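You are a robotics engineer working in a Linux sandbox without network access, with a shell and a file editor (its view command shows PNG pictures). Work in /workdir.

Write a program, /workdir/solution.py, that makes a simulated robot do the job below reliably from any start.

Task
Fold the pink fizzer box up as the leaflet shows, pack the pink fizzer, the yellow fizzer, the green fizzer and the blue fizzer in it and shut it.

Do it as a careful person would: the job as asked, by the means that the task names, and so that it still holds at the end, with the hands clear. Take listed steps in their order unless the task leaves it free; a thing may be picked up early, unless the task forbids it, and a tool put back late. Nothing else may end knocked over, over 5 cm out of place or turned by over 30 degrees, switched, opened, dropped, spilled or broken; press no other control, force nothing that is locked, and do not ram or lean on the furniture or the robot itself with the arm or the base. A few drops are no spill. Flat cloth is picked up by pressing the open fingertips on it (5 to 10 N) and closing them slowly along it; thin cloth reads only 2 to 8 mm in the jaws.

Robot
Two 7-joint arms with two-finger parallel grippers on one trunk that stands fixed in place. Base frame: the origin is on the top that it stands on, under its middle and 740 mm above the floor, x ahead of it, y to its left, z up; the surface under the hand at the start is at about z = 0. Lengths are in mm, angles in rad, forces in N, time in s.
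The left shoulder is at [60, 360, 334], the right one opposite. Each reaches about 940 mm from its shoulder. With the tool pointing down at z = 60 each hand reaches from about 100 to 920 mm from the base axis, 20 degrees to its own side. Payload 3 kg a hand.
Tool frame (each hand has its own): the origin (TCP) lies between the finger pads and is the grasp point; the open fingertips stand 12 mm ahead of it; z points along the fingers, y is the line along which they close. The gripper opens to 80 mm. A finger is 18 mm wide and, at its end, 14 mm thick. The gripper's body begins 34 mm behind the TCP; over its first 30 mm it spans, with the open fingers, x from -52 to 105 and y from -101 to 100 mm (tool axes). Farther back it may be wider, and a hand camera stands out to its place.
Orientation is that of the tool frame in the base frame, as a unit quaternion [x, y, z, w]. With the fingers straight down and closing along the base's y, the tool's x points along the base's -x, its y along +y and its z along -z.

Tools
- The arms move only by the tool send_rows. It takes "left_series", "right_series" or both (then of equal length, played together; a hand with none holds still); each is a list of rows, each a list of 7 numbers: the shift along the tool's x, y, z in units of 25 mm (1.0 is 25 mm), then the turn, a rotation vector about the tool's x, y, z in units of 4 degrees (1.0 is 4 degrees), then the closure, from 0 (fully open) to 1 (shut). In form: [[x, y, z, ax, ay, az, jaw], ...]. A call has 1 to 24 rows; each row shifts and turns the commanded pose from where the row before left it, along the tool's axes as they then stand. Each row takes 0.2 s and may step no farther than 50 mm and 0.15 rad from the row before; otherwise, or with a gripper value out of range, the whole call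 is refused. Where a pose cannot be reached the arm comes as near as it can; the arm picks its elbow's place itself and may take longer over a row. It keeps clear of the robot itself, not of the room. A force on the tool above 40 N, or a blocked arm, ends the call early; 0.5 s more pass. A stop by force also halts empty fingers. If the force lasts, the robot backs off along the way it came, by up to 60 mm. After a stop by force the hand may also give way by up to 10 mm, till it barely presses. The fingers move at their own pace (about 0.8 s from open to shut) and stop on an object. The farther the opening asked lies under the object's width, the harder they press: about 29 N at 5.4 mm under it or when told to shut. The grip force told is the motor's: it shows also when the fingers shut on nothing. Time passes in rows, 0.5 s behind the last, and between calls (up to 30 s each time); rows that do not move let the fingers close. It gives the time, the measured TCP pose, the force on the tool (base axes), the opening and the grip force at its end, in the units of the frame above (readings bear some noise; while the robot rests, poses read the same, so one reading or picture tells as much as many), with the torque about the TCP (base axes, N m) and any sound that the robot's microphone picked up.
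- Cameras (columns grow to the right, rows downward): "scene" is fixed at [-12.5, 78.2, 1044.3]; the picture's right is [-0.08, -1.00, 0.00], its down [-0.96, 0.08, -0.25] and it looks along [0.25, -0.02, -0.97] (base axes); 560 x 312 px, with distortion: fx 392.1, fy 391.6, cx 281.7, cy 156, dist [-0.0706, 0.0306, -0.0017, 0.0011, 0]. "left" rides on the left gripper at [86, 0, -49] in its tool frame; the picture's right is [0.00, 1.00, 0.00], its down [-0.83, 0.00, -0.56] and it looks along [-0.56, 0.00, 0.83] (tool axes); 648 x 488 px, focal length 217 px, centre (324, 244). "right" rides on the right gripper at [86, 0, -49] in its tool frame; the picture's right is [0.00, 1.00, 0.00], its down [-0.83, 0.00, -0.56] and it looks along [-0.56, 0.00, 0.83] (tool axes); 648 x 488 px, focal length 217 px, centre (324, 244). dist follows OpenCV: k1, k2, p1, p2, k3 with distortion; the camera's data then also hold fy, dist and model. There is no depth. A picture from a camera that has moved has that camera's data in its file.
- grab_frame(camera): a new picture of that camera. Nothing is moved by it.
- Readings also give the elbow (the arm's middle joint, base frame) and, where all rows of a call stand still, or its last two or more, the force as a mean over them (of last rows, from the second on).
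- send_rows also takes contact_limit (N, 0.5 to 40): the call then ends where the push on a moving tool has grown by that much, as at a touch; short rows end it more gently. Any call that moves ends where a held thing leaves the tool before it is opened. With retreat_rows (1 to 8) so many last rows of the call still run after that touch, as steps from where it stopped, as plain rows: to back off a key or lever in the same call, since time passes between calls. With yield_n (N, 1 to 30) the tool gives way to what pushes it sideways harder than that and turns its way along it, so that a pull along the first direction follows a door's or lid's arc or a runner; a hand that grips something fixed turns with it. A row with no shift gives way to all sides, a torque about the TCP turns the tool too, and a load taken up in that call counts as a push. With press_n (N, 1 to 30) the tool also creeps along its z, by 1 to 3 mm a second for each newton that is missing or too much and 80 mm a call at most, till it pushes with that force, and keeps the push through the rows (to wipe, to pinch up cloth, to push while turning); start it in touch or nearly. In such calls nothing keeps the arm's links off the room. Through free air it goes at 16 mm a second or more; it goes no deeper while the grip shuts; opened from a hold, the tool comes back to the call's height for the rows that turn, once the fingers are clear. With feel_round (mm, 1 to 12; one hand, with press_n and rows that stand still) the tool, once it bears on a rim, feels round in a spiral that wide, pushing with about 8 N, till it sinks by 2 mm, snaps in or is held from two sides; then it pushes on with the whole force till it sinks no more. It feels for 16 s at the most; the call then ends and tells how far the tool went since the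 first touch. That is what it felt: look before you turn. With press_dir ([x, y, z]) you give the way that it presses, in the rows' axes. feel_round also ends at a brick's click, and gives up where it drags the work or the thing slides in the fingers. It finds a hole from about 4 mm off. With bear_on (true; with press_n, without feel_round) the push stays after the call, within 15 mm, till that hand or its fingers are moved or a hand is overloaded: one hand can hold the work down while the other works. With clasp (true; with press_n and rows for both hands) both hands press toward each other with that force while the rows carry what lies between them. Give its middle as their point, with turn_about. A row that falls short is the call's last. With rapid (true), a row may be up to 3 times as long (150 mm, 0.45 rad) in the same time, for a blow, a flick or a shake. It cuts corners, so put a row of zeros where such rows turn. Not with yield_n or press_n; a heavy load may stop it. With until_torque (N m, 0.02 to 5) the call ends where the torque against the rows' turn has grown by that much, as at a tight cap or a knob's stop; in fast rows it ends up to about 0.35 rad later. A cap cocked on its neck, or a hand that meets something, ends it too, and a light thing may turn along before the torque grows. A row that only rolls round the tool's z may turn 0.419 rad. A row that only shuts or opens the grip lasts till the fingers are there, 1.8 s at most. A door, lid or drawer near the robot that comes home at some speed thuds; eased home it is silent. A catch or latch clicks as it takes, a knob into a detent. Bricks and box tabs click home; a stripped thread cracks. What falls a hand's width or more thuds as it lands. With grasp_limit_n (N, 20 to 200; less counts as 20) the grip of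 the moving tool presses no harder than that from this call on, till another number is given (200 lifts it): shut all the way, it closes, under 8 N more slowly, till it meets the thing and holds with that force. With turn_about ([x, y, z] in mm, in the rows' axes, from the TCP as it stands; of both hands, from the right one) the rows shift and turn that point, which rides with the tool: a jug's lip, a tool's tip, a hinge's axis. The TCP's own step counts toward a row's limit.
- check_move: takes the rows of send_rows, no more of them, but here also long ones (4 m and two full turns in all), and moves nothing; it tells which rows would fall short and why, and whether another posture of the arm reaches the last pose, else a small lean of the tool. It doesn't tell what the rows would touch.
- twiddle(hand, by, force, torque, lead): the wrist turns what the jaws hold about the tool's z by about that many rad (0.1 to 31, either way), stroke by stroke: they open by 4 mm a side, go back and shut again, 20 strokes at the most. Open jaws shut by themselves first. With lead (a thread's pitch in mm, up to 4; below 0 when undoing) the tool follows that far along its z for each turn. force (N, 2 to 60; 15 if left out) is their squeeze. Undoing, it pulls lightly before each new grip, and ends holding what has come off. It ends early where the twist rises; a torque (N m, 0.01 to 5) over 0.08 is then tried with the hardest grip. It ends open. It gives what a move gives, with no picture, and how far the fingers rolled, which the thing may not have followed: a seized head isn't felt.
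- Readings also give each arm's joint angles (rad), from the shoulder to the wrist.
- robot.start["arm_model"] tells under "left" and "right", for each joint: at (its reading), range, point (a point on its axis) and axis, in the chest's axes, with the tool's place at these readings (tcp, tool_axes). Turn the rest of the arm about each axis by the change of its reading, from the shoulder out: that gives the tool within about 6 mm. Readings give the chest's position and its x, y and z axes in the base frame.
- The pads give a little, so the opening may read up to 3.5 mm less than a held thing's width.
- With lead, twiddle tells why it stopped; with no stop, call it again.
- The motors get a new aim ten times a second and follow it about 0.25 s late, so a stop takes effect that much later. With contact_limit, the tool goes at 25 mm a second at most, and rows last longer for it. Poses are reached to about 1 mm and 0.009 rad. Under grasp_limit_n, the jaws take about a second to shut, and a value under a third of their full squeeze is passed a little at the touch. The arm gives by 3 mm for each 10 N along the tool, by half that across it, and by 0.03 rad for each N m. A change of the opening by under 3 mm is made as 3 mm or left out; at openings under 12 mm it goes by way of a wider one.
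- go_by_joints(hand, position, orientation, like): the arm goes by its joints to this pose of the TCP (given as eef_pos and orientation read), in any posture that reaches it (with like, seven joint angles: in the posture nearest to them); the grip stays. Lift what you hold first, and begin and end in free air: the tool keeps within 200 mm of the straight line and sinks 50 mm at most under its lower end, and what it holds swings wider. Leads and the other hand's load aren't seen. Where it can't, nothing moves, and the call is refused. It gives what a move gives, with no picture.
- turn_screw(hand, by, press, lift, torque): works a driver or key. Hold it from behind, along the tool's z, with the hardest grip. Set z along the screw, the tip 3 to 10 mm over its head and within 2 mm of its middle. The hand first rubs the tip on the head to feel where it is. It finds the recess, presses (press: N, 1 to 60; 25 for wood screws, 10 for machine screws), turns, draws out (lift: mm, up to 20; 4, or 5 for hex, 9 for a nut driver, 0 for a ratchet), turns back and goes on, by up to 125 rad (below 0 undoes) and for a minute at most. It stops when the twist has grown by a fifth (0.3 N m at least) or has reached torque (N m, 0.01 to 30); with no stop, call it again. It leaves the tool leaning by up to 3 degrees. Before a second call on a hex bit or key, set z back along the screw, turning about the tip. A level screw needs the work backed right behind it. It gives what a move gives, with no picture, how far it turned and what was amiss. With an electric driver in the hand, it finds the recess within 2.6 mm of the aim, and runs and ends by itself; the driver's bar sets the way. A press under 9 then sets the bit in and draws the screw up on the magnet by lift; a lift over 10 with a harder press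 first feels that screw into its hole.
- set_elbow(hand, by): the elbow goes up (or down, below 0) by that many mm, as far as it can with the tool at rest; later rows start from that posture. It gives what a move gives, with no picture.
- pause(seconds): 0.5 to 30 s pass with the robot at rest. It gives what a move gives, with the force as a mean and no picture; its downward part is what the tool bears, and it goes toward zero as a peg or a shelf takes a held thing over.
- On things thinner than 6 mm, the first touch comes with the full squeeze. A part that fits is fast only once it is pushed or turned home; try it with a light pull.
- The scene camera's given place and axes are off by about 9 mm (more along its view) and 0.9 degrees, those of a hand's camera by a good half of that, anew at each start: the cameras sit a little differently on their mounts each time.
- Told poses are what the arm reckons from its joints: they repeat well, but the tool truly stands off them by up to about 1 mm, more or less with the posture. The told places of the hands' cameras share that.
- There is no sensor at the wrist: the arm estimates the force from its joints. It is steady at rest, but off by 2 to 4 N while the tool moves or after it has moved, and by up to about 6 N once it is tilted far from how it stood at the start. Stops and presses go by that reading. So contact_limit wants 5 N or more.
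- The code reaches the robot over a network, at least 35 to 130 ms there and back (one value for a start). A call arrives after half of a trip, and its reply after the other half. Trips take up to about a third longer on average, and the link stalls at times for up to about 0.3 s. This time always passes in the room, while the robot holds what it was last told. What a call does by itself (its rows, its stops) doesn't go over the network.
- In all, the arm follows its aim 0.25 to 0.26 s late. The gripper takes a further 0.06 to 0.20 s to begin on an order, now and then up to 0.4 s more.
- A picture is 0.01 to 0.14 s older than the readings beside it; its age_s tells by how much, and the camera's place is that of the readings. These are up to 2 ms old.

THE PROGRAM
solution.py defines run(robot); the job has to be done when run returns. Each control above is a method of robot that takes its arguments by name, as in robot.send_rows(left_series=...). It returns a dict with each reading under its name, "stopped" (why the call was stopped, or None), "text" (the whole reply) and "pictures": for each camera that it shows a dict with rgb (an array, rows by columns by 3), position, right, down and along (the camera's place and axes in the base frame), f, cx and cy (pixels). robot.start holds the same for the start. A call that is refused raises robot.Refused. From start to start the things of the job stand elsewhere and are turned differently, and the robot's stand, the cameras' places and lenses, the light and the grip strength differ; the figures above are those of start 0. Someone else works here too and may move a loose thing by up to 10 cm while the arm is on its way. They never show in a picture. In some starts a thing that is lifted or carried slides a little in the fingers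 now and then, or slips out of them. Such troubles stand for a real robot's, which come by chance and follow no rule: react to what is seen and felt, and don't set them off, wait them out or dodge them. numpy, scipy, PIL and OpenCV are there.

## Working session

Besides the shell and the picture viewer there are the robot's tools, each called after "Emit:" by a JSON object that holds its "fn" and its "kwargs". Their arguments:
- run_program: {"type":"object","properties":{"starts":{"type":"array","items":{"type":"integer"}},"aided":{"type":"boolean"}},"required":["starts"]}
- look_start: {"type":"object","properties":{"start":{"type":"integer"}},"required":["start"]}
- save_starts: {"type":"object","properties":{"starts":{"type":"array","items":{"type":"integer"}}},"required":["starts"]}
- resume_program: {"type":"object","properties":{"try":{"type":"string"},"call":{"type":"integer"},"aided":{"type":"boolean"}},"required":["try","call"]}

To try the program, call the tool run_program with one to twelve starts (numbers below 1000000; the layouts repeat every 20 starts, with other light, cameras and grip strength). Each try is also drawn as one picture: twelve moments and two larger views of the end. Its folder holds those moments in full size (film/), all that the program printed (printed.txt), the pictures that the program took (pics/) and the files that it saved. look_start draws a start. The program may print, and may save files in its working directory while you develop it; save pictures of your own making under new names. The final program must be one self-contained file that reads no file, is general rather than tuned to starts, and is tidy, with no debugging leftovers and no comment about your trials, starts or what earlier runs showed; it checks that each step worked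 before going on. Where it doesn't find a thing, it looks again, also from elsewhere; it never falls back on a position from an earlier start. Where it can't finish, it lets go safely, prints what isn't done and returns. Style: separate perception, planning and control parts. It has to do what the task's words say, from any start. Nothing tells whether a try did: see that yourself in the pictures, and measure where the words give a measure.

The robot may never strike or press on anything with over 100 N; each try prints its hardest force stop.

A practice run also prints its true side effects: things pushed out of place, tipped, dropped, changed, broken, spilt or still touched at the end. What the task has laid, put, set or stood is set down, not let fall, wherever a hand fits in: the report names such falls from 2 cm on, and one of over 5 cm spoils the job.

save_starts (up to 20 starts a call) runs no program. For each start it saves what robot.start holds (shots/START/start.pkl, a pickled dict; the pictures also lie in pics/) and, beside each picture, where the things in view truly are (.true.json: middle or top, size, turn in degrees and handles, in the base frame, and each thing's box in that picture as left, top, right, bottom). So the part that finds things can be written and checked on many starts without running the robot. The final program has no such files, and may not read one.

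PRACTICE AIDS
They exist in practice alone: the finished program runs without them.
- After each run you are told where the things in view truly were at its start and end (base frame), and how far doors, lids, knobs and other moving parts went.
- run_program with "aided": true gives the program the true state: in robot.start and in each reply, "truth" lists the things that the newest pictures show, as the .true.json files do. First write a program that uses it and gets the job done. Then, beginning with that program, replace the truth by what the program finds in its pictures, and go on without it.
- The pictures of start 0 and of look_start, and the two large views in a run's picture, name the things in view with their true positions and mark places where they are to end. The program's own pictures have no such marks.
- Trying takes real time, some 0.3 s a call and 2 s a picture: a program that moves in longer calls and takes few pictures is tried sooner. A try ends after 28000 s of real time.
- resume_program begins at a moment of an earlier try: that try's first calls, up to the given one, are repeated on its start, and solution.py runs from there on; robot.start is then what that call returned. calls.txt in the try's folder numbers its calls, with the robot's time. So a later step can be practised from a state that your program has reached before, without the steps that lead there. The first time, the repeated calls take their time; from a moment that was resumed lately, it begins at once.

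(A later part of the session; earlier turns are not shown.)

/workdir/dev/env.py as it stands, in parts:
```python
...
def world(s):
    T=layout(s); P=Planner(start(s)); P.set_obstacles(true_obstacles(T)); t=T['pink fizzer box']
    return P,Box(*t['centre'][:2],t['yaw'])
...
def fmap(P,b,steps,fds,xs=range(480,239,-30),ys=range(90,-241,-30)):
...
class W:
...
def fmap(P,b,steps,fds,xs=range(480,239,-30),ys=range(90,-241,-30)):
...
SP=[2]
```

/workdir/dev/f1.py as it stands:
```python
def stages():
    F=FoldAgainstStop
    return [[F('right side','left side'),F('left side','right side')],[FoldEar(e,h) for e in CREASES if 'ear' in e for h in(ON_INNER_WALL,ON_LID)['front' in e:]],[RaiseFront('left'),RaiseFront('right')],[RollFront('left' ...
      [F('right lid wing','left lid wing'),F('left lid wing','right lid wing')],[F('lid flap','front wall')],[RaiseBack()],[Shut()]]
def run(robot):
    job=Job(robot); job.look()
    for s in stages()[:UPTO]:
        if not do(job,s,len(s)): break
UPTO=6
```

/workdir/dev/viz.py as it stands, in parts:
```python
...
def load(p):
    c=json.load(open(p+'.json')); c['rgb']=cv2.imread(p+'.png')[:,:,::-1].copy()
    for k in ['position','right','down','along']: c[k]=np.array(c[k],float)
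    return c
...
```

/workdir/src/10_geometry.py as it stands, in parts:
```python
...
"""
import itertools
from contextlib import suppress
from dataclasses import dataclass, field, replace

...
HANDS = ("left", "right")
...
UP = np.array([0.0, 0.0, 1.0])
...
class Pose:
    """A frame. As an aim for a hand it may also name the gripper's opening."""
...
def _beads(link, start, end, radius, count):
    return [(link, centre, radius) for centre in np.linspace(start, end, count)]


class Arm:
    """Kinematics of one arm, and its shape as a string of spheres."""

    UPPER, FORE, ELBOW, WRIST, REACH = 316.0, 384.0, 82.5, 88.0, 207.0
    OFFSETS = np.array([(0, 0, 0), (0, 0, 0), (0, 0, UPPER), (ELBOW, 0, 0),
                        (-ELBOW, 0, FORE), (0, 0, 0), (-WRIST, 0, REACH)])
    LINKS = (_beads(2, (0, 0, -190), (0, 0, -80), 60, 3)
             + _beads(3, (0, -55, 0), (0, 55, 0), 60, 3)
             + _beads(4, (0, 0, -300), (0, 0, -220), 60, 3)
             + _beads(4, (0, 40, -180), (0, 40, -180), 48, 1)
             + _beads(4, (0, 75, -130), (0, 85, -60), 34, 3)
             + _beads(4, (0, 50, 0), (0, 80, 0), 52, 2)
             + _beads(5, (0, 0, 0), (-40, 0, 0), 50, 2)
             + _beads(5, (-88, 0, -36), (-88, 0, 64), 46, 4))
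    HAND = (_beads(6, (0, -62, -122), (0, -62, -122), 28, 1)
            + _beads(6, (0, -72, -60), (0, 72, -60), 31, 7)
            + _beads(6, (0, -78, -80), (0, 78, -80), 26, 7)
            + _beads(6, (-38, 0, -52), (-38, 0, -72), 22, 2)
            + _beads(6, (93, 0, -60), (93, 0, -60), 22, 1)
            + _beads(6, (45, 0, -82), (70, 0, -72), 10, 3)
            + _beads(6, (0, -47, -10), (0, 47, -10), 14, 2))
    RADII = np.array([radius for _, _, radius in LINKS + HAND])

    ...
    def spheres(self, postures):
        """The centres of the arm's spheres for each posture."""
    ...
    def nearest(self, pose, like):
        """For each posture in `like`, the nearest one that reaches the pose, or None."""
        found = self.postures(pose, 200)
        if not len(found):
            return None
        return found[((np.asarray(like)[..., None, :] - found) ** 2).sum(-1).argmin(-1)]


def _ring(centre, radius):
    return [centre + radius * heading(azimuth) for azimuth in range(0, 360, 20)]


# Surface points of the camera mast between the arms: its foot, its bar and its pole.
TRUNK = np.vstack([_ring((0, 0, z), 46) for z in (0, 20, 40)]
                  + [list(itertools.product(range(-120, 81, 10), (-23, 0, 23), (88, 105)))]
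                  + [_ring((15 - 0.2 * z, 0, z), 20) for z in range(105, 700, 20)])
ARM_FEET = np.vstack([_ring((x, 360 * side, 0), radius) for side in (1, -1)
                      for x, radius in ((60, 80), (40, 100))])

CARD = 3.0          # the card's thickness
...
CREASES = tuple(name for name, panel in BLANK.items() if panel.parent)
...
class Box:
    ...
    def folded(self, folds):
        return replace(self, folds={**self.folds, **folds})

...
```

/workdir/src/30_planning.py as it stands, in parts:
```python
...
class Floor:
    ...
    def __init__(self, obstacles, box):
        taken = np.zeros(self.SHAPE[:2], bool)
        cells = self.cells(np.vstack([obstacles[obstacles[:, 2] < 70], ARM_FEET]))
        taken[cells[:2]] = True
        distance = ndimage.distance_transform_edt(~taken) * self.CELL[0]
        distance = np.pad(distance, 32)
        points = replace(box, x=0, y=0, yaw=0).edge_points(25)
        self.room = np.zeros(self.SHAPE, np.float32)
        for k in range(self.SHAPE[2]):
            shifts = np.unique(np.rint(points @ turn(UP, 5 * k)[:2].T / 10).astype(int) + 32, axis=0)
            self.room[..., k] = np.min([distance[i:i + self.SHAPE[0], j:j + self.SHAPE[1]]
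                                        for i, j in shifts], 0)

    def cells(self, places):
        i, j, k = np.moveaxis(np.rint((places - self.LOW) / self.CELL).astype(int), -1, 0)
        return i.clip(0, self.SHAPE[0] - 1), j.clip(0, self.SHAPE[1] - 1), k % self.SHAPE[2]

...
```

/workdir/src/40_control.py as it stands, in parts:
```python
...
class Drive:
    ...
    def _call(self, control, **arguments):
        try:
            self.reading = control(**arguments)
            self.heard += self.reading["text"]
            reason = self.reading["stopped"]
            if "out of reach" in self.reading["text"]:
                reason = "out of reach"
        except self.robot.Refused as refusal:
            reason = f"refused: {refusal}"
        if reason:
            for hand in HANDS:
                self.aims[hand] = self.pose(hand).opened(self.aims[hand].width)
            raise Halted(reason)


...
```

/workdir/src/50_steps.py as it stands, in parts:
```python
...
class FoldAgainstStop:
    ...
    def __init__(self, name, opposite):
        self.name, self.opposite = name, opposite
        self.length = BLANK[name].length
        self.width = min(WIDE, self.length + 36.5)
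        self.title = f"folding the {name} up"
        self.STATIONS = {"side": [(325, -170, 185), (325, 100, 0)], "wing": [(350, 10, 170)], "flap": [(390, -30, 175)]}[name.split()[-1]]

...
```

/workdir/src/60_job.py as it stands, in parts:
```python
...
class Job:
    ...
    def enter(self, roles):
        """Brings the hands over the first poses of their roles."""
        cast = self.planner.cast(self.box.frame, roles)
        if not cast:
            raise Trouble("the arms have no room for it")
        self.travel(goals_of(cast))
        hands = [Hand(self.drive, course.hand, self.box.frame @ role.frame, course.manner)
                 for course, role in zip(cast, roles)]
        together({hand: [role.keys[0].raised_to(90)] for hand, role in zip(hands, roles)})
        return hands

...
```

```bash
cd /workdir && sh dev/lg; cat > dev/t.py <<'E'
exec(open('/workdir/dev/env.py').read())
np.set_printoptions(precision=2)
P,b=world(13); C=pickle.load(open(sorted(glob.glob('runs/*/calls.pkl'))[-1],'rb'))
def raw(q):
    S=[P.arms[h].spheres(q[h]) for h in HANDS]; g=np.linalg.norm(S[0][:,None]-S[1],axis=2)-Arm.RADII[:,None]-Arm.RADII
    return '%.0f %d %d'%(g.min(),*np.unravel_index(g.argmin(),g.shape))
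for a,c in zip(C,C[1:]):
    if c[0]=='rows':
        p={h:P.arms[h].nearest(Pose(*c[3][h]),a[2][h]) for h in HANDS}
        print(raw(c[2]),'|',raw(p),*[(h[0],c[2][h],round(abs(p[h]-c[2][h]).max(),2)) for h in HANDS if h+'_series' in c[1]])
E
python3 dev/t.py | sed 's/array//g;s/np.float64//g;s/  */ /g'
```

```text
look t=564 n=2 fw=89 wt=86 iw=94 Rs=89 RFe=90 RBe=90 Ls=90 LFe=90 LBe=74 box=325,-23,2/175/0
== folding the right lid wing up 0.1s 
   cast lc rc
   gap 64 l m0.98 room inf r m0.46 room 80
  push -62 0.9 l[-10.2   1.6   0.6] w74 F[16  0  5] RBe=72 Rw=92 box=331,-24,2/176/0
  up l[-15.9   1.5   2.1] w75 F[23  1  2] Rw=97 Lw=2 box=337,-24,2/176/1
  prised l[44.1  0.2  7.5] w72 F[ 0  0 -3] Rw=78 box=328,-22,2/175/0
   HALT n=18 stopped in row 12 (left hand): the force on the tool passed its limit at 49 N (the reading
   TROUBLE stopped in row 12 (left hand): the force
look t=606 n=24 Rw=76 box=326,-23,2/174/0
62 29 35 | 61 21 13 ('l', ([ 1.14, 0.51, 0.16, 2.05, -0.24, 0.58, -0.18]), (0.02)) ('r', ([ 0.87, 0.24, -0.53, 2.57, 0.31, 0.36, -1.43]), (0.18))
60 29 35 | 61 29 35 ('l', ([ 1.18, 0.65, 0.11, 2.02, -0.26, 0.47, -0.16]), (0.04)) ('r', ([ 0.72, 0.44, -0.33, 2.52, 0.56, 0.24, -1.62]), (0.05))
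48 22 35 | 48 22 35 ('r', ([ 0.68, 0.46, -0.26, 2.53, 0.61, 0.19, -1.64]), (0.03))
47 29 35 | 48 29 35 ('l', ([ 1.18, 0.68, 0.11, 2. , -0.26, 0.45, -0.17]), (0.0))
27 29 35 | 27 29 35 ('l', ([ 1.14, 0.7 , 0.11, 1.98, -0.26, 0.46, -0.2 ]), (0.01))
19 29 35 | 19 29 35 ('l', ([ 1.13, 0.7 , 0.11, 1.97, -0.26, 0.47, -0.21]), (0.02))
11 29 35 | 12 29 35 ('l', ([ 1.11, 0.71, 0.12, 1.95, -0.25, 0.48, -0.23]), (0.01))
4 29 35 | 4 29 35 ('l', ([ 1.1 , 0.72, 0.12, 1.94, -0.25, 0.48, -0.25]), (0.01))
1 29 35 | 0 29 35 ('l', ([ 1.09, 0.72, 0.12, 1.93, -0.25, 0.49, -0.26]), (0.01))
-2 29 35 | -2 29 35 ('l', ([ 1.09, 0.73, 0.12, 1.92, -0.25, 0.5 , -0.27]), (0.02))
-7 29 35 | -7 29 35 ('l', ([ 1.06, 0.73, 0.14, 1.9 , -0.23, 0.52, -0.3 ]), (0.02))
48 29 35 | 48 29 35 ('l', ([ 1.14, 0.67, 0.15, 2. , -0.24, 0.48, -0.19]), (0.01))
48 29 35 | 48 29 35 ('r', ([ 0.67, 0.46, -0.26, 2.53, 0.61, 0.19, -1.64]), (0.02))
72 22 35 | 73 22 35 ('l', ([ 1.36, 0.66, -0.04, 2.04, -0.41, 0.41, 0.05]), (0.02))
73 22 35 | 73 22 35 ('l', ([ 1.34, 0.51, -0.01, 2.09, -0.39, 0.5 , 0.02]), (0.02)) ('r', ([ 0.86, 0.25, -0.5 , 2.61, 0.36, 0.32, -1.44]), (0.03))
61 21 14 | 62 21 14 ('l', ([ 1.28, 0.12, 0.07, 2.15, -0.27, 0.82, -0.12]), (0.11)) ('r', ([ 0.89, -0.31, -0.66, 2.57, -0.27, 0.82, -1.04]), (0.32))
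```

```bash
cd /workdir && cat > dev/rs <<'E'
# usage: sh dev/rs <file> <try> <call>: builds solution.py with the truth known at that moment
sh dev/mk $1; python3 - $2 $3 >> solution.py <<'P'
import pickle,sys,glob
d=glob.glob('runs/%s*'%sys.argv[1])[0]; t=[float(l.split()[1]) for l in open(d+'/calls.txt') if l.split()[0]==sys.argv[2]][0]
L=min(pickle.load(open(d+'/looks.pkl','rb')),key=lambda l:abs(l['reading']['time_s']-t))
print('TRUTH.update(%r)'%L['truth'])
P
E
sh dev/rs f1 071 302
```

```text
(no output)
```

Emit:
{"fn": "resume_program", "kwargs": {"try": "071_start13", "call": 302, "aided": true}}

```text
start 13: the program ran to its end; ended at 582 s after 12 calls; force stops 0; side effects: none; picture: runs/073_start13/film.png
truly, at the start (base frame, mm): pink fizzer box middle [327.0, -59.0, 2.0], turned 171.0 degrees; pink fizzer middle [332.0, 333.0, 13.0], turned 94.0 degrees; pink fizzer box inside top [327.0, -61.0, 3.0], turned 171.0 degrees; yellow fizzer middle [327.0, 409.0, 13.0], turned 94.0 degrees; green fizzer middle [256.0, 328.0, 13.0], turned 94.0 degrees; blue fizzer middle [251.0, 404.0, 13.0], turned 94.0 degrees; fizzer box leaflet middle [599.0, 249.0, 133.0], turned -88.0 degrees; pink fizzer box left front ear middle [443.0, 22.0, 2.0], turned to -0.0 degrees (shut 90.0, open 0.0); pink fizzer box left side middle [429.0, -75.0, 2.0], turned to 0.0 degrees (shut 90.0, open 0.0); pink fizzer box inner wall middle [349.0, 84.0, 2.0], turned to 0.0 degrees (shut 90.0, open 0.0); pink fizzer box wall top middle [345.0, 60.0, 2.0], turned to -0.0 degrees (shut 90.0, open 0.0); pink fizzer box front wall middle [341.0, 35.0, 2.0], turned to -0.0 degrees (shut 90.0, open 0.0); fizzer tray middle [292.0, 368.0, 6.0], turned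 94.0 degrees; pink fizzer box left back ear middle [414.0, -169.0, 2.0], turned to 0.0 degrees (shut 90.0, open 0.0); pink fizzer box right front ear middle [240.0, 53.0, 2.0], turned to -0.0 degrees (shut 90.0, open 0.0); pink fizzer box back wall middle [312.0, -154.0, 2.0], turned to -0.0 degrees (shut 90.0, open 0.0)
truly, at the end (base frame, mm): pink fizzer box middle [325.0, -23.0, 2.0], turned 175.0 degrees; pink fizzer middle [332.0, 333.0, 13.0], turned 94.0 degrees; pink fizzer box inside top [325.0, -25.0, 3.0], turned 175.0 degrees; green fizzer middle [256.0, 328.0, 13.0], turned 94.0 degrees; pink fizzer box wall top middle [331.0, 47.0, 45.0], turned to 85.5 degrees (shut 90.0, open 0.0); pink fizzer box front wall middle [331.0, 51.0, 23.0], turned to 89.3 degrees (shut 90.0, open 0.0); pink fizzer box inner wall middle [331.0, 44.0, 24.0], turned to 93.5 degrees (shut 90.0, open 0.0); pink fizzer box left lid wing middle [401.0, -220.0, 2.0], turned to 0.2 degrees (shut 90.0, open 0.0); pink fizzer box left back ear middle [376.0, -106.0, 23.0], turned to 73.9 degrees (shut 90.0, open 0.0); pink fizzer box lid middle [308.0, -209.0, 2.0], turned to -0.0 degrees (shut 90.0, open 0.0); pink fizzer box lid flap middle [300.0, -294.0, 2.0], turned to 0.4 degrees (shut 90.0, open 0.0); pink fizzer box back wall middle [316.0, -119.0, 2.0], turned to 0.0 degrees (shut 90.0, open 0.0); pink fizzer box left side middle [406.0, -31.0, 23.0], turned to 89.6 degrees (shut 90.0, open 0.0); pink fizzer box right side middle [243.0, -16.0, 23.0], turned to 88.8 degrees (shut 90.0, open 0.0); pink fizzer box right lid wing middle [228.0, -204.0, 17.0], turned to 77.8 degrees (shut 90.0, open 0.0); pink fizzer box right back ear middle [259.0, -96.0, 23.0], turned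 to 72.5 degrees (shut 90.0, open 0.0)
truly, parts that move: pink fizzer box left front ear turns from 90 (shut) to 0 (open) degrees: -0 at the start, -0 to -0 on the way, -0 at the end; pink fizzer box left side turns from 90 (shut) to 0 (open) degrees: 0 at the start, 0 to 89.6 on the way, 89.6 at the end; pink fizzer box inner wall turns from 90 (shut) to 0 (open) degrees: 0 at the start, 0 to 93.5 on the way, 93.5 at the end; pink fizzer box wall top turns from 90 (shut) to 0 (open) degrees: -0 at the start, -0 to 85.5 on the way, 85.5 at the end; pink fizzer box front wall turns from 90 (shut) to 0 (open) degrees: -0 at the start, -0 to 89.3 on the way, 89.3 at the end; pink fizzer box left back ear turns from 90 (shut) to 0 (open) degrees: 0 at the start, 0 to 73.9 on the way, 73.9 at the end; pink fizzer box right front ear turns from 90 (shut) to 0 (open) degrees: -0 at the start, -0 to -0 on the way, -0 at the end; pink fizzer box back wall turns from 90 (shut) to 0 (open) degrees: -0 at the start, -0 to -0 on the way, 0 at the end
```

```bash
cd /workdir && sh dev/lg; python3 dev/t.py | sed 's/array//g;s/np.float64//g;s/  */ /g' | head -12
```

```text
look t=564 n=2 fw=89 wt=86 iw=94 Rs=89 RFe=90 RBe=72 Rw=78 Ls=90 LFe=90 LBe=74 box=325,-23,2/175/0
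== folding the left lid wing up 0.1s 
   cast rc la
   gap 46 l m0.73 room 52 r m0.25 room inf
   HALT n=6 out of reach
   ! left hand: row 1 (row 1: the arm would meet the other arm; short by 9.0 mm and 0.0 rad)
   TROUBLE out of reach
look t=582 n=12
46 19 14 | 53 36 28 ('l', ([ 1.88, 0.54, -0.49, 2.13, 0.02, 0.47, 1.35]), (0.05)) ('r', ([ 2.03, -0.27, -1.82, 2.79, -0.64, 0.41, -0.67]), (0.55))
52 36 28 | 46 19 14 ('l', ([ 1.87, 0.56, -0.49, 2.13, 0.02, 0.46, 1.35]), (0.01)) ('r', ([ 2.02, -0.51, -1.9 , 2.73, -1.06, 0.54, -0.38]), (0.28))
53 36 28 | 52 36 28 ('l', ([ 1.87, 0.56, -0.49, 2.13, 0.02, 0.46, 1.35]), (0.01)) ('r', ([ 1.98, -0.5 , -1.85, 2.74, -1.03, 0.55, -0.4 ]), (0.01))
68 36 28 | 68 36 28 ('l', ([ 2.01, 0.13, -0.64, 2.18, -0.22, 0.79, 1.44]), (0.06)) ('r', ([ 1.31, -0.85, -1.01, 2.72, -0.74, 1.15, -0.59]), (0.11))
```

```bash
cd /workdir && python3 - <<'E'
import pickle,numpy as np
C=pickle.load(open('runs/073_start13/calls.pkl','rb'))
for c in C[:5]: print(c[0],{h:c[3][h][0].round(1).tolist() for h in c[3]},[round(sum(np.linalg.norm(r[:3]) for r in c[1][k])*25,1) for k in c[1] if 'series' in k],c[2]['right'])
E
grep -h "hand: row" runs/*/log.txt | grep -v "^   ! [a-z]* hand: row [0-9]* (" | head -5
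```

```text
other {'left': [350.4, 126.7, 261.8], 'right': [392.1, -252.5, 250.3]} [] [ 1.23  -0.771 -0.944  2.73  -0.66   1.084 -0.656]
other {'left': [193.9, -185.7, 250.0], 'right': [392.1, -252.8, 250.3]} [] [ 1.23  -0.77  -0.942  2.73  -0.66   1.084 -0.656]
rows {'left': [194.4, -210.4, 89.2], 'right': [392.3, -227.1, 90.0]} [np.float64(161.9), np.float64(161.9)] [ 2.033 -0.265 -1.822  2.789 -0.639  0.41  -0.668]
rows {'left': [194.1, -210.9, 82.8], 'right': [391.7, -228.0, 74.1]} [np.float64(61.9), np.float64(67.0)] [ 2.025 -0.506 -1.897  2.733 -1.058  0.541 -0.382]
rows {'left': [194.2, -210.6, 82.7], 'right': [391.7, -227.5, 80.4]} [np.float64(0.0), np.float64(5.9)] [ 1.984 -0.499 -1.85   2.74  -1.031  0.552 -0.401]
```

```bash
cd /workdir && grep -h "short by" runs/*/log.txt runs/*/printed.txt | cut -c1-200 | sed 's/[0-9.]\+/N/g' | sort | uniq -c | sort -rn | head -8; python3 - <<'E'
s=open('src/40_control.py').read()
s=s.replace("""            if "out of reach" in self.reading["text"]:
                reason = "out of reach"
""","""            for length, angle in re.findall(r"short by (\\S+) mm and (\\S+) rad", self.reading["text"]):
                if float(length) > 15 or float(angle) > 0.15:
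                    reason = "out of reach"
""")
open('src/40_control.py','w').write(s)
s=open('src/10_geometry.py').read().replace("import itertools\n","import itertools\nimport re\n")
open('src/10_geometry.py','w').write(s)
s=open('src/60_job.py').read().replace("for hand, role in zip(hands, roles)})","for hand, role in zip(hands, roles)}, step=25)")
open('src/60_job.py','w').write(s)
E
sh dev/rs f1 071 302
```

```text
      8    ! left hand: row N (row N: the arm would meet the other arm; short by N mm and N rad)
      4    ! left hand out of reach, approached as far as the arm can: row N (row N: the arm would meet the other arm; short by N mm and N rad)
      3    ! right hand: row N (row N: the arm would meet the other arm; short by N mm and N rad)
      2    ! right hand out of reach, approached as far as the arm can: row N (row N: the arm would meet the other arm; short by N mm and N rad)
      1 {'stopped': None, 'text': 'right hand would fall short: row N, N, N, N, N, N, N, N (row N: the arm would meet the other arm; short by N mm and N rad; no clear posture reaches the last pos
      1    ! right hand out of reach, approached as far as the arm can: row N (row N: the arm would meet the robot's body; short by N mm and N rad)
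      1    ! right hand out of reach, approached as far as the arm can: row N (row N: joint N, N at its end (N is at the shoulder); short by N mm and N rad)
      1    ! right hand out of reach, approached as far as the arm can: row N (row N: joint N at its end (N is at the shoulder); short by N mm and N rad)
```

Emit:
{"fn": "resume_program", "kwargs": {"try": "071_start13", "call": 302, "aided": true}}

```text
start 13: the program ran to its end; ended at 702 s after 56 calls; force stops 0; side effects: none; picture: runs/074_start13/film.png
truly, at the start (base frame, mm): pink fizzer box middle [327.0, -59.0, 2.0], turned 171.0 degrees; pink fizzer middle [332.0, 333.0, 13.0], turned 94.0 degrees; pink fizzer box inside top [327.0, -61.0, 3.0], turned 171.0 degrees; yellow fizzer middle [327.0, 409.0, 13.0], turned 94.0 degrees; green fizzer middle [256.0, 328.0, 13.0], turned 94.0 degrees; blue fizzer middle [251.0, 404.0, 13.0], turned 94.0 degrees; fizzer box leaflet middle [599.0, 249.0, 133.0], turned -88.0 degrees; pink fizzer box left front ear middle [443.0, 22.0, 2.0], turned to -0.0 degrees (shut 90.0, open 0.0); pink fizzer box left side middle [429.0, -75.0, 2.0], turned to 0.0 degrees (shut 90.0, open 0.0); pink fizzer box inner wall middle [349.0, 84.0, 2.0], turned to 0.0 degrees (shut 90.0, open 0.0); pink fizzer box wall top middle [345.0, 60.0, 2.0], turned to -0.0 degrees (shut 90.0, open 0.0); pink fizzer box front wall middle [341.0, 35.0, 2.0], turned to -0.0 degrees (shut 90.0, open 0.0); fizzer tray middle [292.0, 368.0, 6.0], turned 94.0 degrees; pink fizzer box left back ear middle [414.0, -169.0, 2.0], turned to 0.0 degrees (shut 90.0, open 0.0); pink fizzer box right front ear middle [240.0, 53.0, 2.0], turned to -0.0 degrees (shut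 90.0, open 0.0); pink fizzer box back wall middle [312.0, -154.0, 2.0], turned to -0.0 degrees (shut 90.0, open 0.0)
truly, at the end (base frame, mm): pink fizzer box middle [325.0, -23.0, 2.0], turned 175.0 degrees; pink fizzer middle [332.0, 333.0, 13.0], turned 94.0 degrees; pink fizzer box inside top [325.0, -25.0, 3.0], turned 175.0 degrees; green fizzer middle [256.0, 328.0, 13.0], turned 94.0 degrees; pink fizzer box wall top middle [331.0, 47.0, 45.0], turned to 85.5 degrees (shut 90.0, open 0.0); pink fizzer box front wall middle [331.0, 51.0, 23.0], turned to 89.3 degrees (shut 90.0, open 0.0); pink fizzer box inner wall middle [331.0, 44.0, 24.0], turned to 93.5 degrees (shut 90.0, open 0.0); pink fizzer box left lid wing middle [401.0, -220.0, 2.0], turned to 0.2 degrees (shut 90.0, open 0.0); pink fizzer box left back ear middle [376.0, -106.0, 23.0], turned to 73.9 degrees (shut 90.0, open 0.0); pink fizzer box lid middle [308.0, -209.0, 2.0], turned to -0.0 degrees (shut 90.0, open 0.0); pink fizzer box lid flap middle [300.0, -294.0, 2.0], turned to 0.4 degrees (shut 90.0, open 0.0); pink fizzer box back wall middle [316.0, -119.0, 2.0], turned to 0.0 degrees (shut 90.0, open 0.0); pink fizzer box left side middle [406.0, -31.0, 23.0], turned to 89.6 degrees (shut 90.0, open 0.0); pink fizzer box right side middle [243.0, -16.0, 23.0], turned to 88.8 degrees (shut 90.0, open 0.0); pink fizzer box right lid wing middle [228.0, -204.0, 17.0], turned to 77.8 degrees (shut 90.0, open 0.0); pink fizzer box right back ear middle [259.0, -96.0, 23.0], turned to 72.5 degrees (shut 90.0, open 0.0)
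truly, parts that move: pink fizzer box left front ear turns from 90 (shut) to 0 (open) degrees: -0 at the start, -0 to -0 on the way, -0 at the end; pink fizzer box left side turns from 90 (shut) to 0 (open) degrees: 0 at the start, 0 to 89.6 on the way, 89.6 at the end; pink fizzer box inner wall turns from 90 (shut) to 0 (open) degrees: 0 at the start, 0 to 93.5 on the way, 93.5 at the end; pink fizzer box wall top turns from 90 (shut) to 0 (open) degrees: -0 at the start, -0 to 85.5 on the way, 85.5 at the end; pink fizzer box front wall turns from 90 (shut) to 0 (open) degrees: -0 at the start, -0 to 89.3 on the way, 89.3 at the end; pink fizzer box left back ear turns from 90 (shut) to 0 (open) degrees: 0 at the start, 0 to 73.9 on the way, 73.9 at the end; pink fizzer box right front ear turns from 90 (shut) to 0 (open) degrees: -0 at the start, -0 to -0 on the way, -0 at the end; pink fizzer box back wall turns from 90 (shut) to 0 (open) degrees: -0 at the start, -0 to -0 on the way, 0 at the end
```

```bash
cd /workdir && sh dev/lg
```

```text
look t=564 n=2 fw=89 wt=86 iw=94 Rs=89 RFe=90 RBe=72 Rw=78 Ls=90 LFe=90 LBe=74 box=325,-23,2/175/0
== folding the left lid wing up 0.1s 
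   cast rc la
   gap 47 l m0.71 room 54 r m0.25 room inf
   ! left hand: row 1 (row 1: the arm would meet the other arm; short by 9.0 mm and 0.0 rad)
  push -62 39.4 r[-8.   0.3 86.6] w72 F[ 9  0 -1]
   ! right hand: row 1 (row 1: the arm would meet the robot's body; short by 8.0 mm and 0.0 rad)
  up r[-8.   0.3 86.6] w72 F[ 9  0 -1]
  prised r[59.4  0.2 88.2] w72 F[1 0 0]
  fold r[-9.4  0.1 48.8] w40 F[-1  0 -1] l[12.1  0.5 59.6] w60 F[ 0  0 -1]
   ! left hand: row 3 (row 3: the arm would meet the other arm; short by 6.0 mm and 0.0 rad)
   HALT n=25 out of reach
   ! left hand: row 1 (row 1: the arm would meet the other arm; short by 33.0 mm and 0.0 rad)
look t=633 n=29
== folding the left lid wing up 0.1s 
   cast rc la
   gap 46 l m0.72 room 55 r m0.25 room inf
   ! left hand: row 1 (row 1: the arm would meet the other arm; short by 9.0 mm and 0.0 rad)
  push -62 38.5 r[-8.6  0.2 86.1] w72 F[8 0 0]
   ! right hand: row 1 (row 1: the arm would meet the robot's body; short by 8.0 mm and 0.0 rad)
  up r[-8.6  0.2 86.1] w72 F[8 0 0]
  prised r[60.   0.2 88.1] w72 F[-1  0 -1]
  fold r[-9.9  0.5 48.9] w40 F[ 0 -1  0] l[12.   0.4 59.5] w60 F[ 1 -1 -2]
   ! left hand: row 3 (row 3: the arm would meet the other arm; short by 6.0 mm and 0.0 rad)
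   HALT n=52 out of reach
   ! left hand: row 1 (row 1: the arm would meet the other arm; short by 33.0 mm and 0.0 rad)
look t=702 n=56
```

```bash
cd /workdir && python3 - <<'E'
s=open('src/40_control.py').read()
a=s.index('            for length, angle in re.findall'); b=s.index('        except self.robot.Refused')
s=s[:a]+'''            if "out of reach" in self.reading["text"]:
                reason = "out of reach"
'''+s[b:]
open('src/40_control.py','w').write(s)
s=open('src/10_geometry.py').read().replace("import re\n","")
s=s.replace("    LINKS = (_beads(2, (0, 0, -190), (0, 0, -80), 60, 3)\n","    LINKS = (_beads(0, (0, -72, 0), (0, 72, 0), 62, 3)\n             + _beads(2, (0, 0, -245), (0, 0, -80), 60, 4)\n")
s=s.replace("_beads(6, (0, -62, -122), (0, -62, -122), 28, 1)","_beads(6, (0, -62, -122), (0, -62, -122), 34, 1)")
open('src/10_geometry.py','w').write(s)
E
sed -i "s#sorted(glob.glob('runs/\*/calls.pkl'))\[-1\]#'runs/073_start13/calls.pkl'#" dev/t.py; python3 dev/t.py | cut -c1-24 | head -12
```

```text
15 21 0 | 27 21 0 ('l', 
17 21 0 | 7 21 0 ('l', a
19 21 0 | 19 21 0 ('l', 
36 39 0 | 29 39 0 ('l', 
```

```bash
cd /workdir && python3 - <<'E'
s=open('src/10_geometry.py').read()
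s=s.replace("""# Surface points of the camera mast between the arms: its foot, its bar and its pole.""","""# Surface points of the camera mast (its foot, its bar and its pole) and of the arms' columns.""")
s=s.replace("""for z in range(105, 700, 20)])
ARM_FEET = np.vstack([_ring((x, 360 * side, 0), radius) for side in (1, -1)
                      for x, radius in ((60, 80), (40, 100))])
""","""for z in range(105, 700, 20)]
                  + [_ring((x, 360 * side, z), radius) for side in (1, -1) for x, z, radius in
                     [(40, 0, 100)] + [(60, z, 80 if z < 100 else 70) for z in range(0, 220, 30)]])
""").replace("(0, 72, 0), 62, 3)","(0, 72, 0), 66, 3)")
open('src/10_geometry.py','w').write(s)
s=open('src/30_planning.py').read()
s=s.replace("self.cells(np.vstack([obstacles[obstacles[:, 2] < 70], ARM_FEET]))","self.cells(obstacles[obstacles[:, 2] < 70])")
open('src/30_planning.py','w').write(s)
E
cat > dev/t.py <<'E'
exec(open('/workdir/dev/env.py').read())
P,b=world(13)
b=b.folded({n:(73 if 'back ear' in n else 90) for n in CREASES if 'side' in n or 'ear' in n or n in('front wall','wall top','inner wall')})
F=FoldAgainstStop; L,R='left lid wing','right lid wing'
SP[0]=1
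fmap(P,b,[W(F(L,R)),W(F(R,L)),W(F(L,R),{R:78}),W(F(R,L),{L:78})],[40,55,70,85,100,115,130,145,160],range(420,209,-30))
E
time python3 dev/t.py
```

```text
420 ...a22aa2aaa ....efddb300 ....55550000 ............ ............ ...0........ ............ ....1....... ....00......
390 ..000000.... ...eaaaaa200 eeffd5500000 755755000..0 02000....... ..08........ ...5........ ...05....... ....00......
360 0000000..... 000aa02..... aee5bd100000 551771000000 911110...... 008a........ .040a....... ...05....... ....00......
330 000000...... 000200...... 0aeeaa2..... 677772000000 555000000000 08000....... .008a....... ...555...... ....001.....
300 ...00....... 00000....... 0aaaaa...... eaf730000000 517000000000 00000000.... 000000...... ...000...... ....000.....
270 ...0........ .000........ 00a2........ aaaa20...... 717200000000 010000000000 00000000.... ..0008aa.... ....0055....
240 ............ ..0......... 0000........ aaaa2....... 237000000000 000000000000 000000000000 .00000000... ...510008...
210 ............ ............ .00......... 00aa........ aa300....... 100000000000 000000000000 00000000000. .722aa00000.
real	0m42.776s
user	1m14.546s
sys	0m0.200s
```

```bash
cd /workdir && sed -i 's/"wing": \[(350, 10, 170)\]/"wing": [(390, 30, 163)]/' src/50_steps.py && sed -i 's/UPTO=6/UPTO=7/' dev/f1.py && sh dev/rs f1 071 302
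```

```text
(no output)
```

Emit:
{"fn": "resume_program", "kwargs": {"try": "071_start13", "call": 302, "aided": true}}

```text
start 13: the program ran to its end; ended at 582 s after 12 calls; force stops 0; side effects: none; picture: runs/075_start13/film.png
truly, at the start (base frame, mm): pink fizzer box middle [327.0, -59.0, 2.0], turned 171.0 degrees; pink fizzer middle [332.0, 333.0, 13.0], turned 94.0 degrees; pink fizzer box inside top [327.0, -61.0, 3.0], turned 171.0 degrees; yellow fizzer middle [327.0, 409.0, 13.0], turned 94.0 degrees; green fizzer middle [256.0, 328.0, 13.0], turned 94.0 degrees; blue fizzer middle [251.0, 404.0, 13.0], turned 94.0 degrees; fizzer box leaflet middle [599.0, 249.0, 133.0], turned -88.0 degrees; pink fizzer box left front ear middle [443.0, 22.0, 2.0], turned to -0.0 degrees (shut 90.0, open 0.0); pink fizzer box left side middle [429.0, -75.0, 2.0], turned to 0.0 degrees (shut 90.0, open 0.0); pink fizzer box inner wall middle [349.0, 84.0, 2.0], turned to 0.0 degrees (shut 90.0, open 0.0); pink fizzer box wall top middle [345.0, 60.0, 2.0], turned to -0.0 degrees (shut 90.0, open 0.0); pink fizzer box front wall middle [341.0, 35.0, 2.0], turned to -0.0 degrees (shut 90.0, open 0.0); fizzer tray middle [292.0, 368.0, 6.0], turned 94.0 degrees; pink fizzer box left back ear middle [414.0, -169.0, 2.0], turned to 0.0 degrees (shut 90.0, open 0.0); pink fizzer box right front ear middle [240.0, 53.0, 2.0], turned to -0.0 degrees (shut 90.0, open 0.0); pink fizzer box back wall middle [312.0, -154.0, 2.0], turned to -0.0 degrees (shut 90.0, open 0.0)
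truly, at the end (base frame, mm): pink fizzer box middle [325.0, -23.0, 2.0], turned 175.0 degrees; pink fizzer middle [332.0, 333.0, 13.0], turned 94.0 degrees; pink fizzer box inside top [325.0, -25.0, 3.0], turned 175.0 degrees; green fizzer middle [256.0, 328.0, 13.0], turned 94.0 degrees; pink fizzer box wall top middle [331.0, 47.0, 45.0], turned to 85.5 degrees (shut 90.0, open 0.0); pink fizzer box front wall middle [331.0, 51.0, 23.0], turned to 89.3 degrees (shut 90.0, open 0.0); pink fizzer box inner wall middle [331.0, 44.0, 24.0], turned to 93.5 degrees (shut 90.0, open 0.0); pink fizzer box left lid wing middle [401.0, -220.0, 2.0], turned to 0.2 degrees (shut 90.0, open 0.0); pink fizzer box left back ear middle [376.0, -106.0, 23.0], turned to 73.9 degrees (shut 90.0, open 0.0); pink fizzer box lid middle [308.0, -209.0, 2.0], turned to -0.0 degrees (shut 90.0, open 0.0); pink fizzer box lid flap middle [300.0, -294.0, 2.0], turned to 0.4 degrees (shut 90.0, open 0.0); pink fizzer box back wall middle [316.0, -119.0, 2.0], turned to 0.0 degrees (shut 90.0, open 0.0); pink fizzer box left side middle [406.0, -31.0, 23.0], turned to 89.6 degrees (shut 90.0, open 0.0); pink fizzer box right side middle [243.0, -16.0, 23.0], turned to 88.8 degrees (shut 90.0, open 0.0); pink fizzer box right lid wing middle [228.0, -204.0, 17.0], turned to 77.8 degrees (shut 90.0, open 0.0); pink fizzer box right back ear middle [259.0, -96.0, 23.0], turned to 72.5 degrees (shut 90.0, open 0.0)
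truly, parts that move: pink fizzer box left front ear turns from 90 (shut) to 0 (open) degrees: -0 at the start, -0 to -0 on the way, -0 at the end; pink fizzer box left side turns from 90 (shut) to 0 (open) degrees: 0 at the start, 0 to 89.6 on the way, 89.6 at the end; pink fizzer box inner wall turns from 90 (shut) to 0 (open) degrees: 0 at the start, 0 to 93.5 on the way, 93.5 at the end; pink fizzer box wall top turns from 90 (shut) to 0 (open) degrees: -0 at the start, -0 to 85.5 on the way, 85.5 at the end; pink fizzer box front wall turns from 90 (shut) to 0 (open) degrees: -0 at the start, -0 to 89.3 on the way, 89.3 at the end; pink fizzer box left back ear turns from 90 (shut) to 0 (open) degrees: 0 at the start, 0 to 73.9 on the way, 73.9 at the end; pink fizzer box right front ear turns from 90 (shut) to 0 (open) degrees: -0 at the start, -0 to -0 on the way, -0 at the end; pink fizzer box back wall turns from 90 (shut) to 0 (open) degrees: -0 at the start, -0 to -0 on the way, 0 at the end
```

```bash
cd /workdir && sh dev/lg
```

```text
look t=564 n=2 fw=89 wt=86 iw=94 Rs=89 RFe=90 RBe=72 Rw=78 Ls=90 LFe=90 LBe=74 box=325,-23,2/175/0
== folding the left lid wing up 0.1s 
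   cast rc la
   gap 12 l m0.71 room 37 r m0.25 room inf
   HALT n=6 out of reach
   ! left hand: row 1 (row 1: the arm would meet the other arm; short by 9.0 mm and 0.0 rad)
   TROUBLE out of reach
look t=582 n=12
```

```bash
cd /workdir && cat > dev/t.py <<'E'
exec(open('/workdir/dev/env.py').read())
np.set_printoptions(precision=2)
P,b=world(13)
def fk(A,q):
    q=q*A.signs; o,R=A.shoulder,np.eye(3); O=[];Z=[]
    for i,off in enumerate(A.OFFSETS):
        o=o+R@off; ax=np.array((0,1.,0)) if i%2 else UP; O.append(o); Z.append(R@ax*A.signs[i]); R=R@Rotation.from_rotvec(q[i]*ax).as_matrix()
    Z=np.array(Z); return o,R,np.vstack([np.cross(Z,o-np.array(O)).T/1000,Z.T])
def ik(A,q,p,R,lam=0.01):
    for _ in range(30):
        o,Q,J=fk(A,q); e=np.r_[(p-o)/1000,Rotation.from_matrix(R@Q.T).as_rotvec()]
        if abs(e).max()<1e-4: break
        q=q+J.T@np.linalg.solve(J@J.T+lam**2*np.eye(6),e)
    return q
seen=set()
for f in sorted(glob.glob('runs/*/calls.pkl')):
  C=pickle.load(open(f,'rb'))
  for a,c in zip(C,C[1:]):
    for h in HANDS:
      if c[0]=='rows' and h+'_series' in c[1] and np.linalg.norm(a[3][h][0]-c[3][h][0])>60:
        key=tuple(c[2][h].round(0))+tuple(a[2][h].round(0))
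        if key in seen: continue
        seen.add(key); A=P.arms[h]; q=a[2][h]; (p0,R0),(p1,R1)=a[3][h],c[3][h]; w=Rotation.from_matrix(R1@R0.T).as_rotvec()
        for t in np.linspace(0,1,9)[1:]: q=ik(A,q,p0+t*(p1-p0),Rotation.from_rotvec(t*w).as_matrix()@R0)
        n=np.linalg.svd(fk(A,q)[2])[2][-1]; n*=np.sign(n[0])
        print(h[0],len(c[1][h+'_series']),a[2][h],c[2][h],'%.2f %.2f'%((c[2][h]-q)@n,(c[2][h]-A.nearest(Pose(p1,R1),a[2][h]))@n),n)
E
python3 dev/t.py | sed 's/  */ /g'
```

```text
l 5 [ 1.1 0.16 0.2 2.1 -0.11 0.87 -0.29] [ 1.14 0.51 0.16 2.05 -0.24 0.58 -0.18] -0.03 -0.04 [ 0.57 -0.04 -0.56 0.02 0.5 -0.06 -0.33]
r 5 [ 0.87 -0.26 -0.64 2.54 -0.23 0.82 -1.09] [ 0.87 0.24 -0.53 2.57 0.31 0.36 -1.43] -0.06 0.28 [ 0.63 0.1 -0.55 -0.03 0.43 0.06 -0.31]
l 4 [ 1.14 0.51 0.16 2.05 -0.24 0.58 -0.18] [ 1.18 0.65 0.11 2.02 -0.26 0.47 -0.16] 0.03 0.06 [ 0.5 -0.04 -0.47 0.03 0.6 -0.08 -0.4 ]
r 4 [ 0.87 0.24 -0.53 2.57 0.31 0.36 -1.43] [ 0.72 0.44 -0.33 2.52 0.56 0.24 -1.62] 0.03 0.09 [ 0.5 0.08 -0.39 -0.06 0.61 0.12 -0.45]
l 3 [ 1.36 0.66 -0.04 2.04 -0.41 0.41 0.05] [ 1.34 0.51 -0.01 2.09 -0.39 0.5 0.02] -0.01 -0.03 [ 0.56 -0. -0.55 0.03 0.51 -0.1 -0.34]
r 3 [ 0.67 0.46 -0.26 2.53 0.61 0.18 -1.64] [ 0.86 0.25 -0.5 2.61 0.36 0.32 -1.44] -0.02 0.04 [ 0.62 0.1 -0.53 -0.03 0.46 0.07 -0.33]
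l 5 [ 1.34 0.51 -0.01 2.09 -0.39 0.5 0.02] [ 1.28 0.12 0.07 2.15 -0.27 0.82 -0.12] -0.03 -0.16 [ 0.69 -0.01 -0.71 0.01 0.12 -0.02 -0.08]
r 5 [ 0.86 0.25 -0.5 2.61 0.36 0.32 -1.44] [ 0.89 -0.31 -0.66 2.57 -0.27 0.82 -1.04] -0.01 0.48 [ 0.63 -0.15 -0.64 -0.02 -0.33 0.06 0.24]
l 5 [ 1.99 0.13 -0.62 2.18 -0.22 0.79 1.44] [ 1.88 0.54 -0.49 2.13 0.02 0.47 1.35] 0.02 0.09 [ 0.5 0.14 -0.47 -0. 0.59 0. -0.41]
r 5 [ 1.23 -0.77 -0.94 2.73 -0.66 1.08 -0.66] [ 2.03 -0.27 -1.82 2.79 -0.64 0.41 -0.67] -0.08 0.84 [ 0.28 0.33 -0.12 0.07 0.71 -0.19 -0.5 ]
l 5 [ 1.87 0.56 -0.49 2.13 0.02 0.46 1.35] [ 2.01 0.13 -0.64 2.18 -0.22 0.79 1.44] -0.02 0.08 [ 0.68 0.07 -0.7 0.01 0.16 -0.02 -0.11]
r 5 [ 1.98 -0.5 -1.85 2.74 -1.03 0.55 -0.4 ] [ 1.31 -0.85 -1.01 2.72 -0.74 1.15 -0.59] 0.02 -0.22 [ 0.43 -0.47 -0.36 -0.06 -0.45 0.36 0.36]
r 18 [ 1.68 -0.47 -1.51 2.89 -0.96 0.56 -0.4 ] [ 1.9 -0.48 -1.73 2.72 -0.91 0.6 -0.5 ] 0.01 0.05 [ 0.13 0.53 -0.05 0.08 0.61 -0.39 -0.41]
r 19 [ 1.9 -0.48 -1.73 2.72 -0.91 0.6 -0.5 ] [ 2.12 -0.85 -2.02 2.51 -1.07 0.85 -0.46] -0.30 -0.26 [ 0.38 0.45 -0.31 0.07 0.53 -0.38 -0.34]
r 24 [ 2.12 -0.85 -2.02 2.51 -1.07 0.85 -0.46] [ 2.02 -0.89 -1.88 2.56 -0.8 1.06 -0.57] 0.00 0.01 [ 0.22 0.59 -0.15 0.07 0.51 -0.41 -0.37]
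r 5 [ 1.99 -0.5 -1.85 2.73 -1.03 0.56 -0.4 ] [ 1.31 -0.85 -1.01 2.72 -0.74 1.15 -0.59] 0.02 -0.23 [ 0.43 -0.47 -0.36 -0.06 -0.45 0.36 0.36]
```

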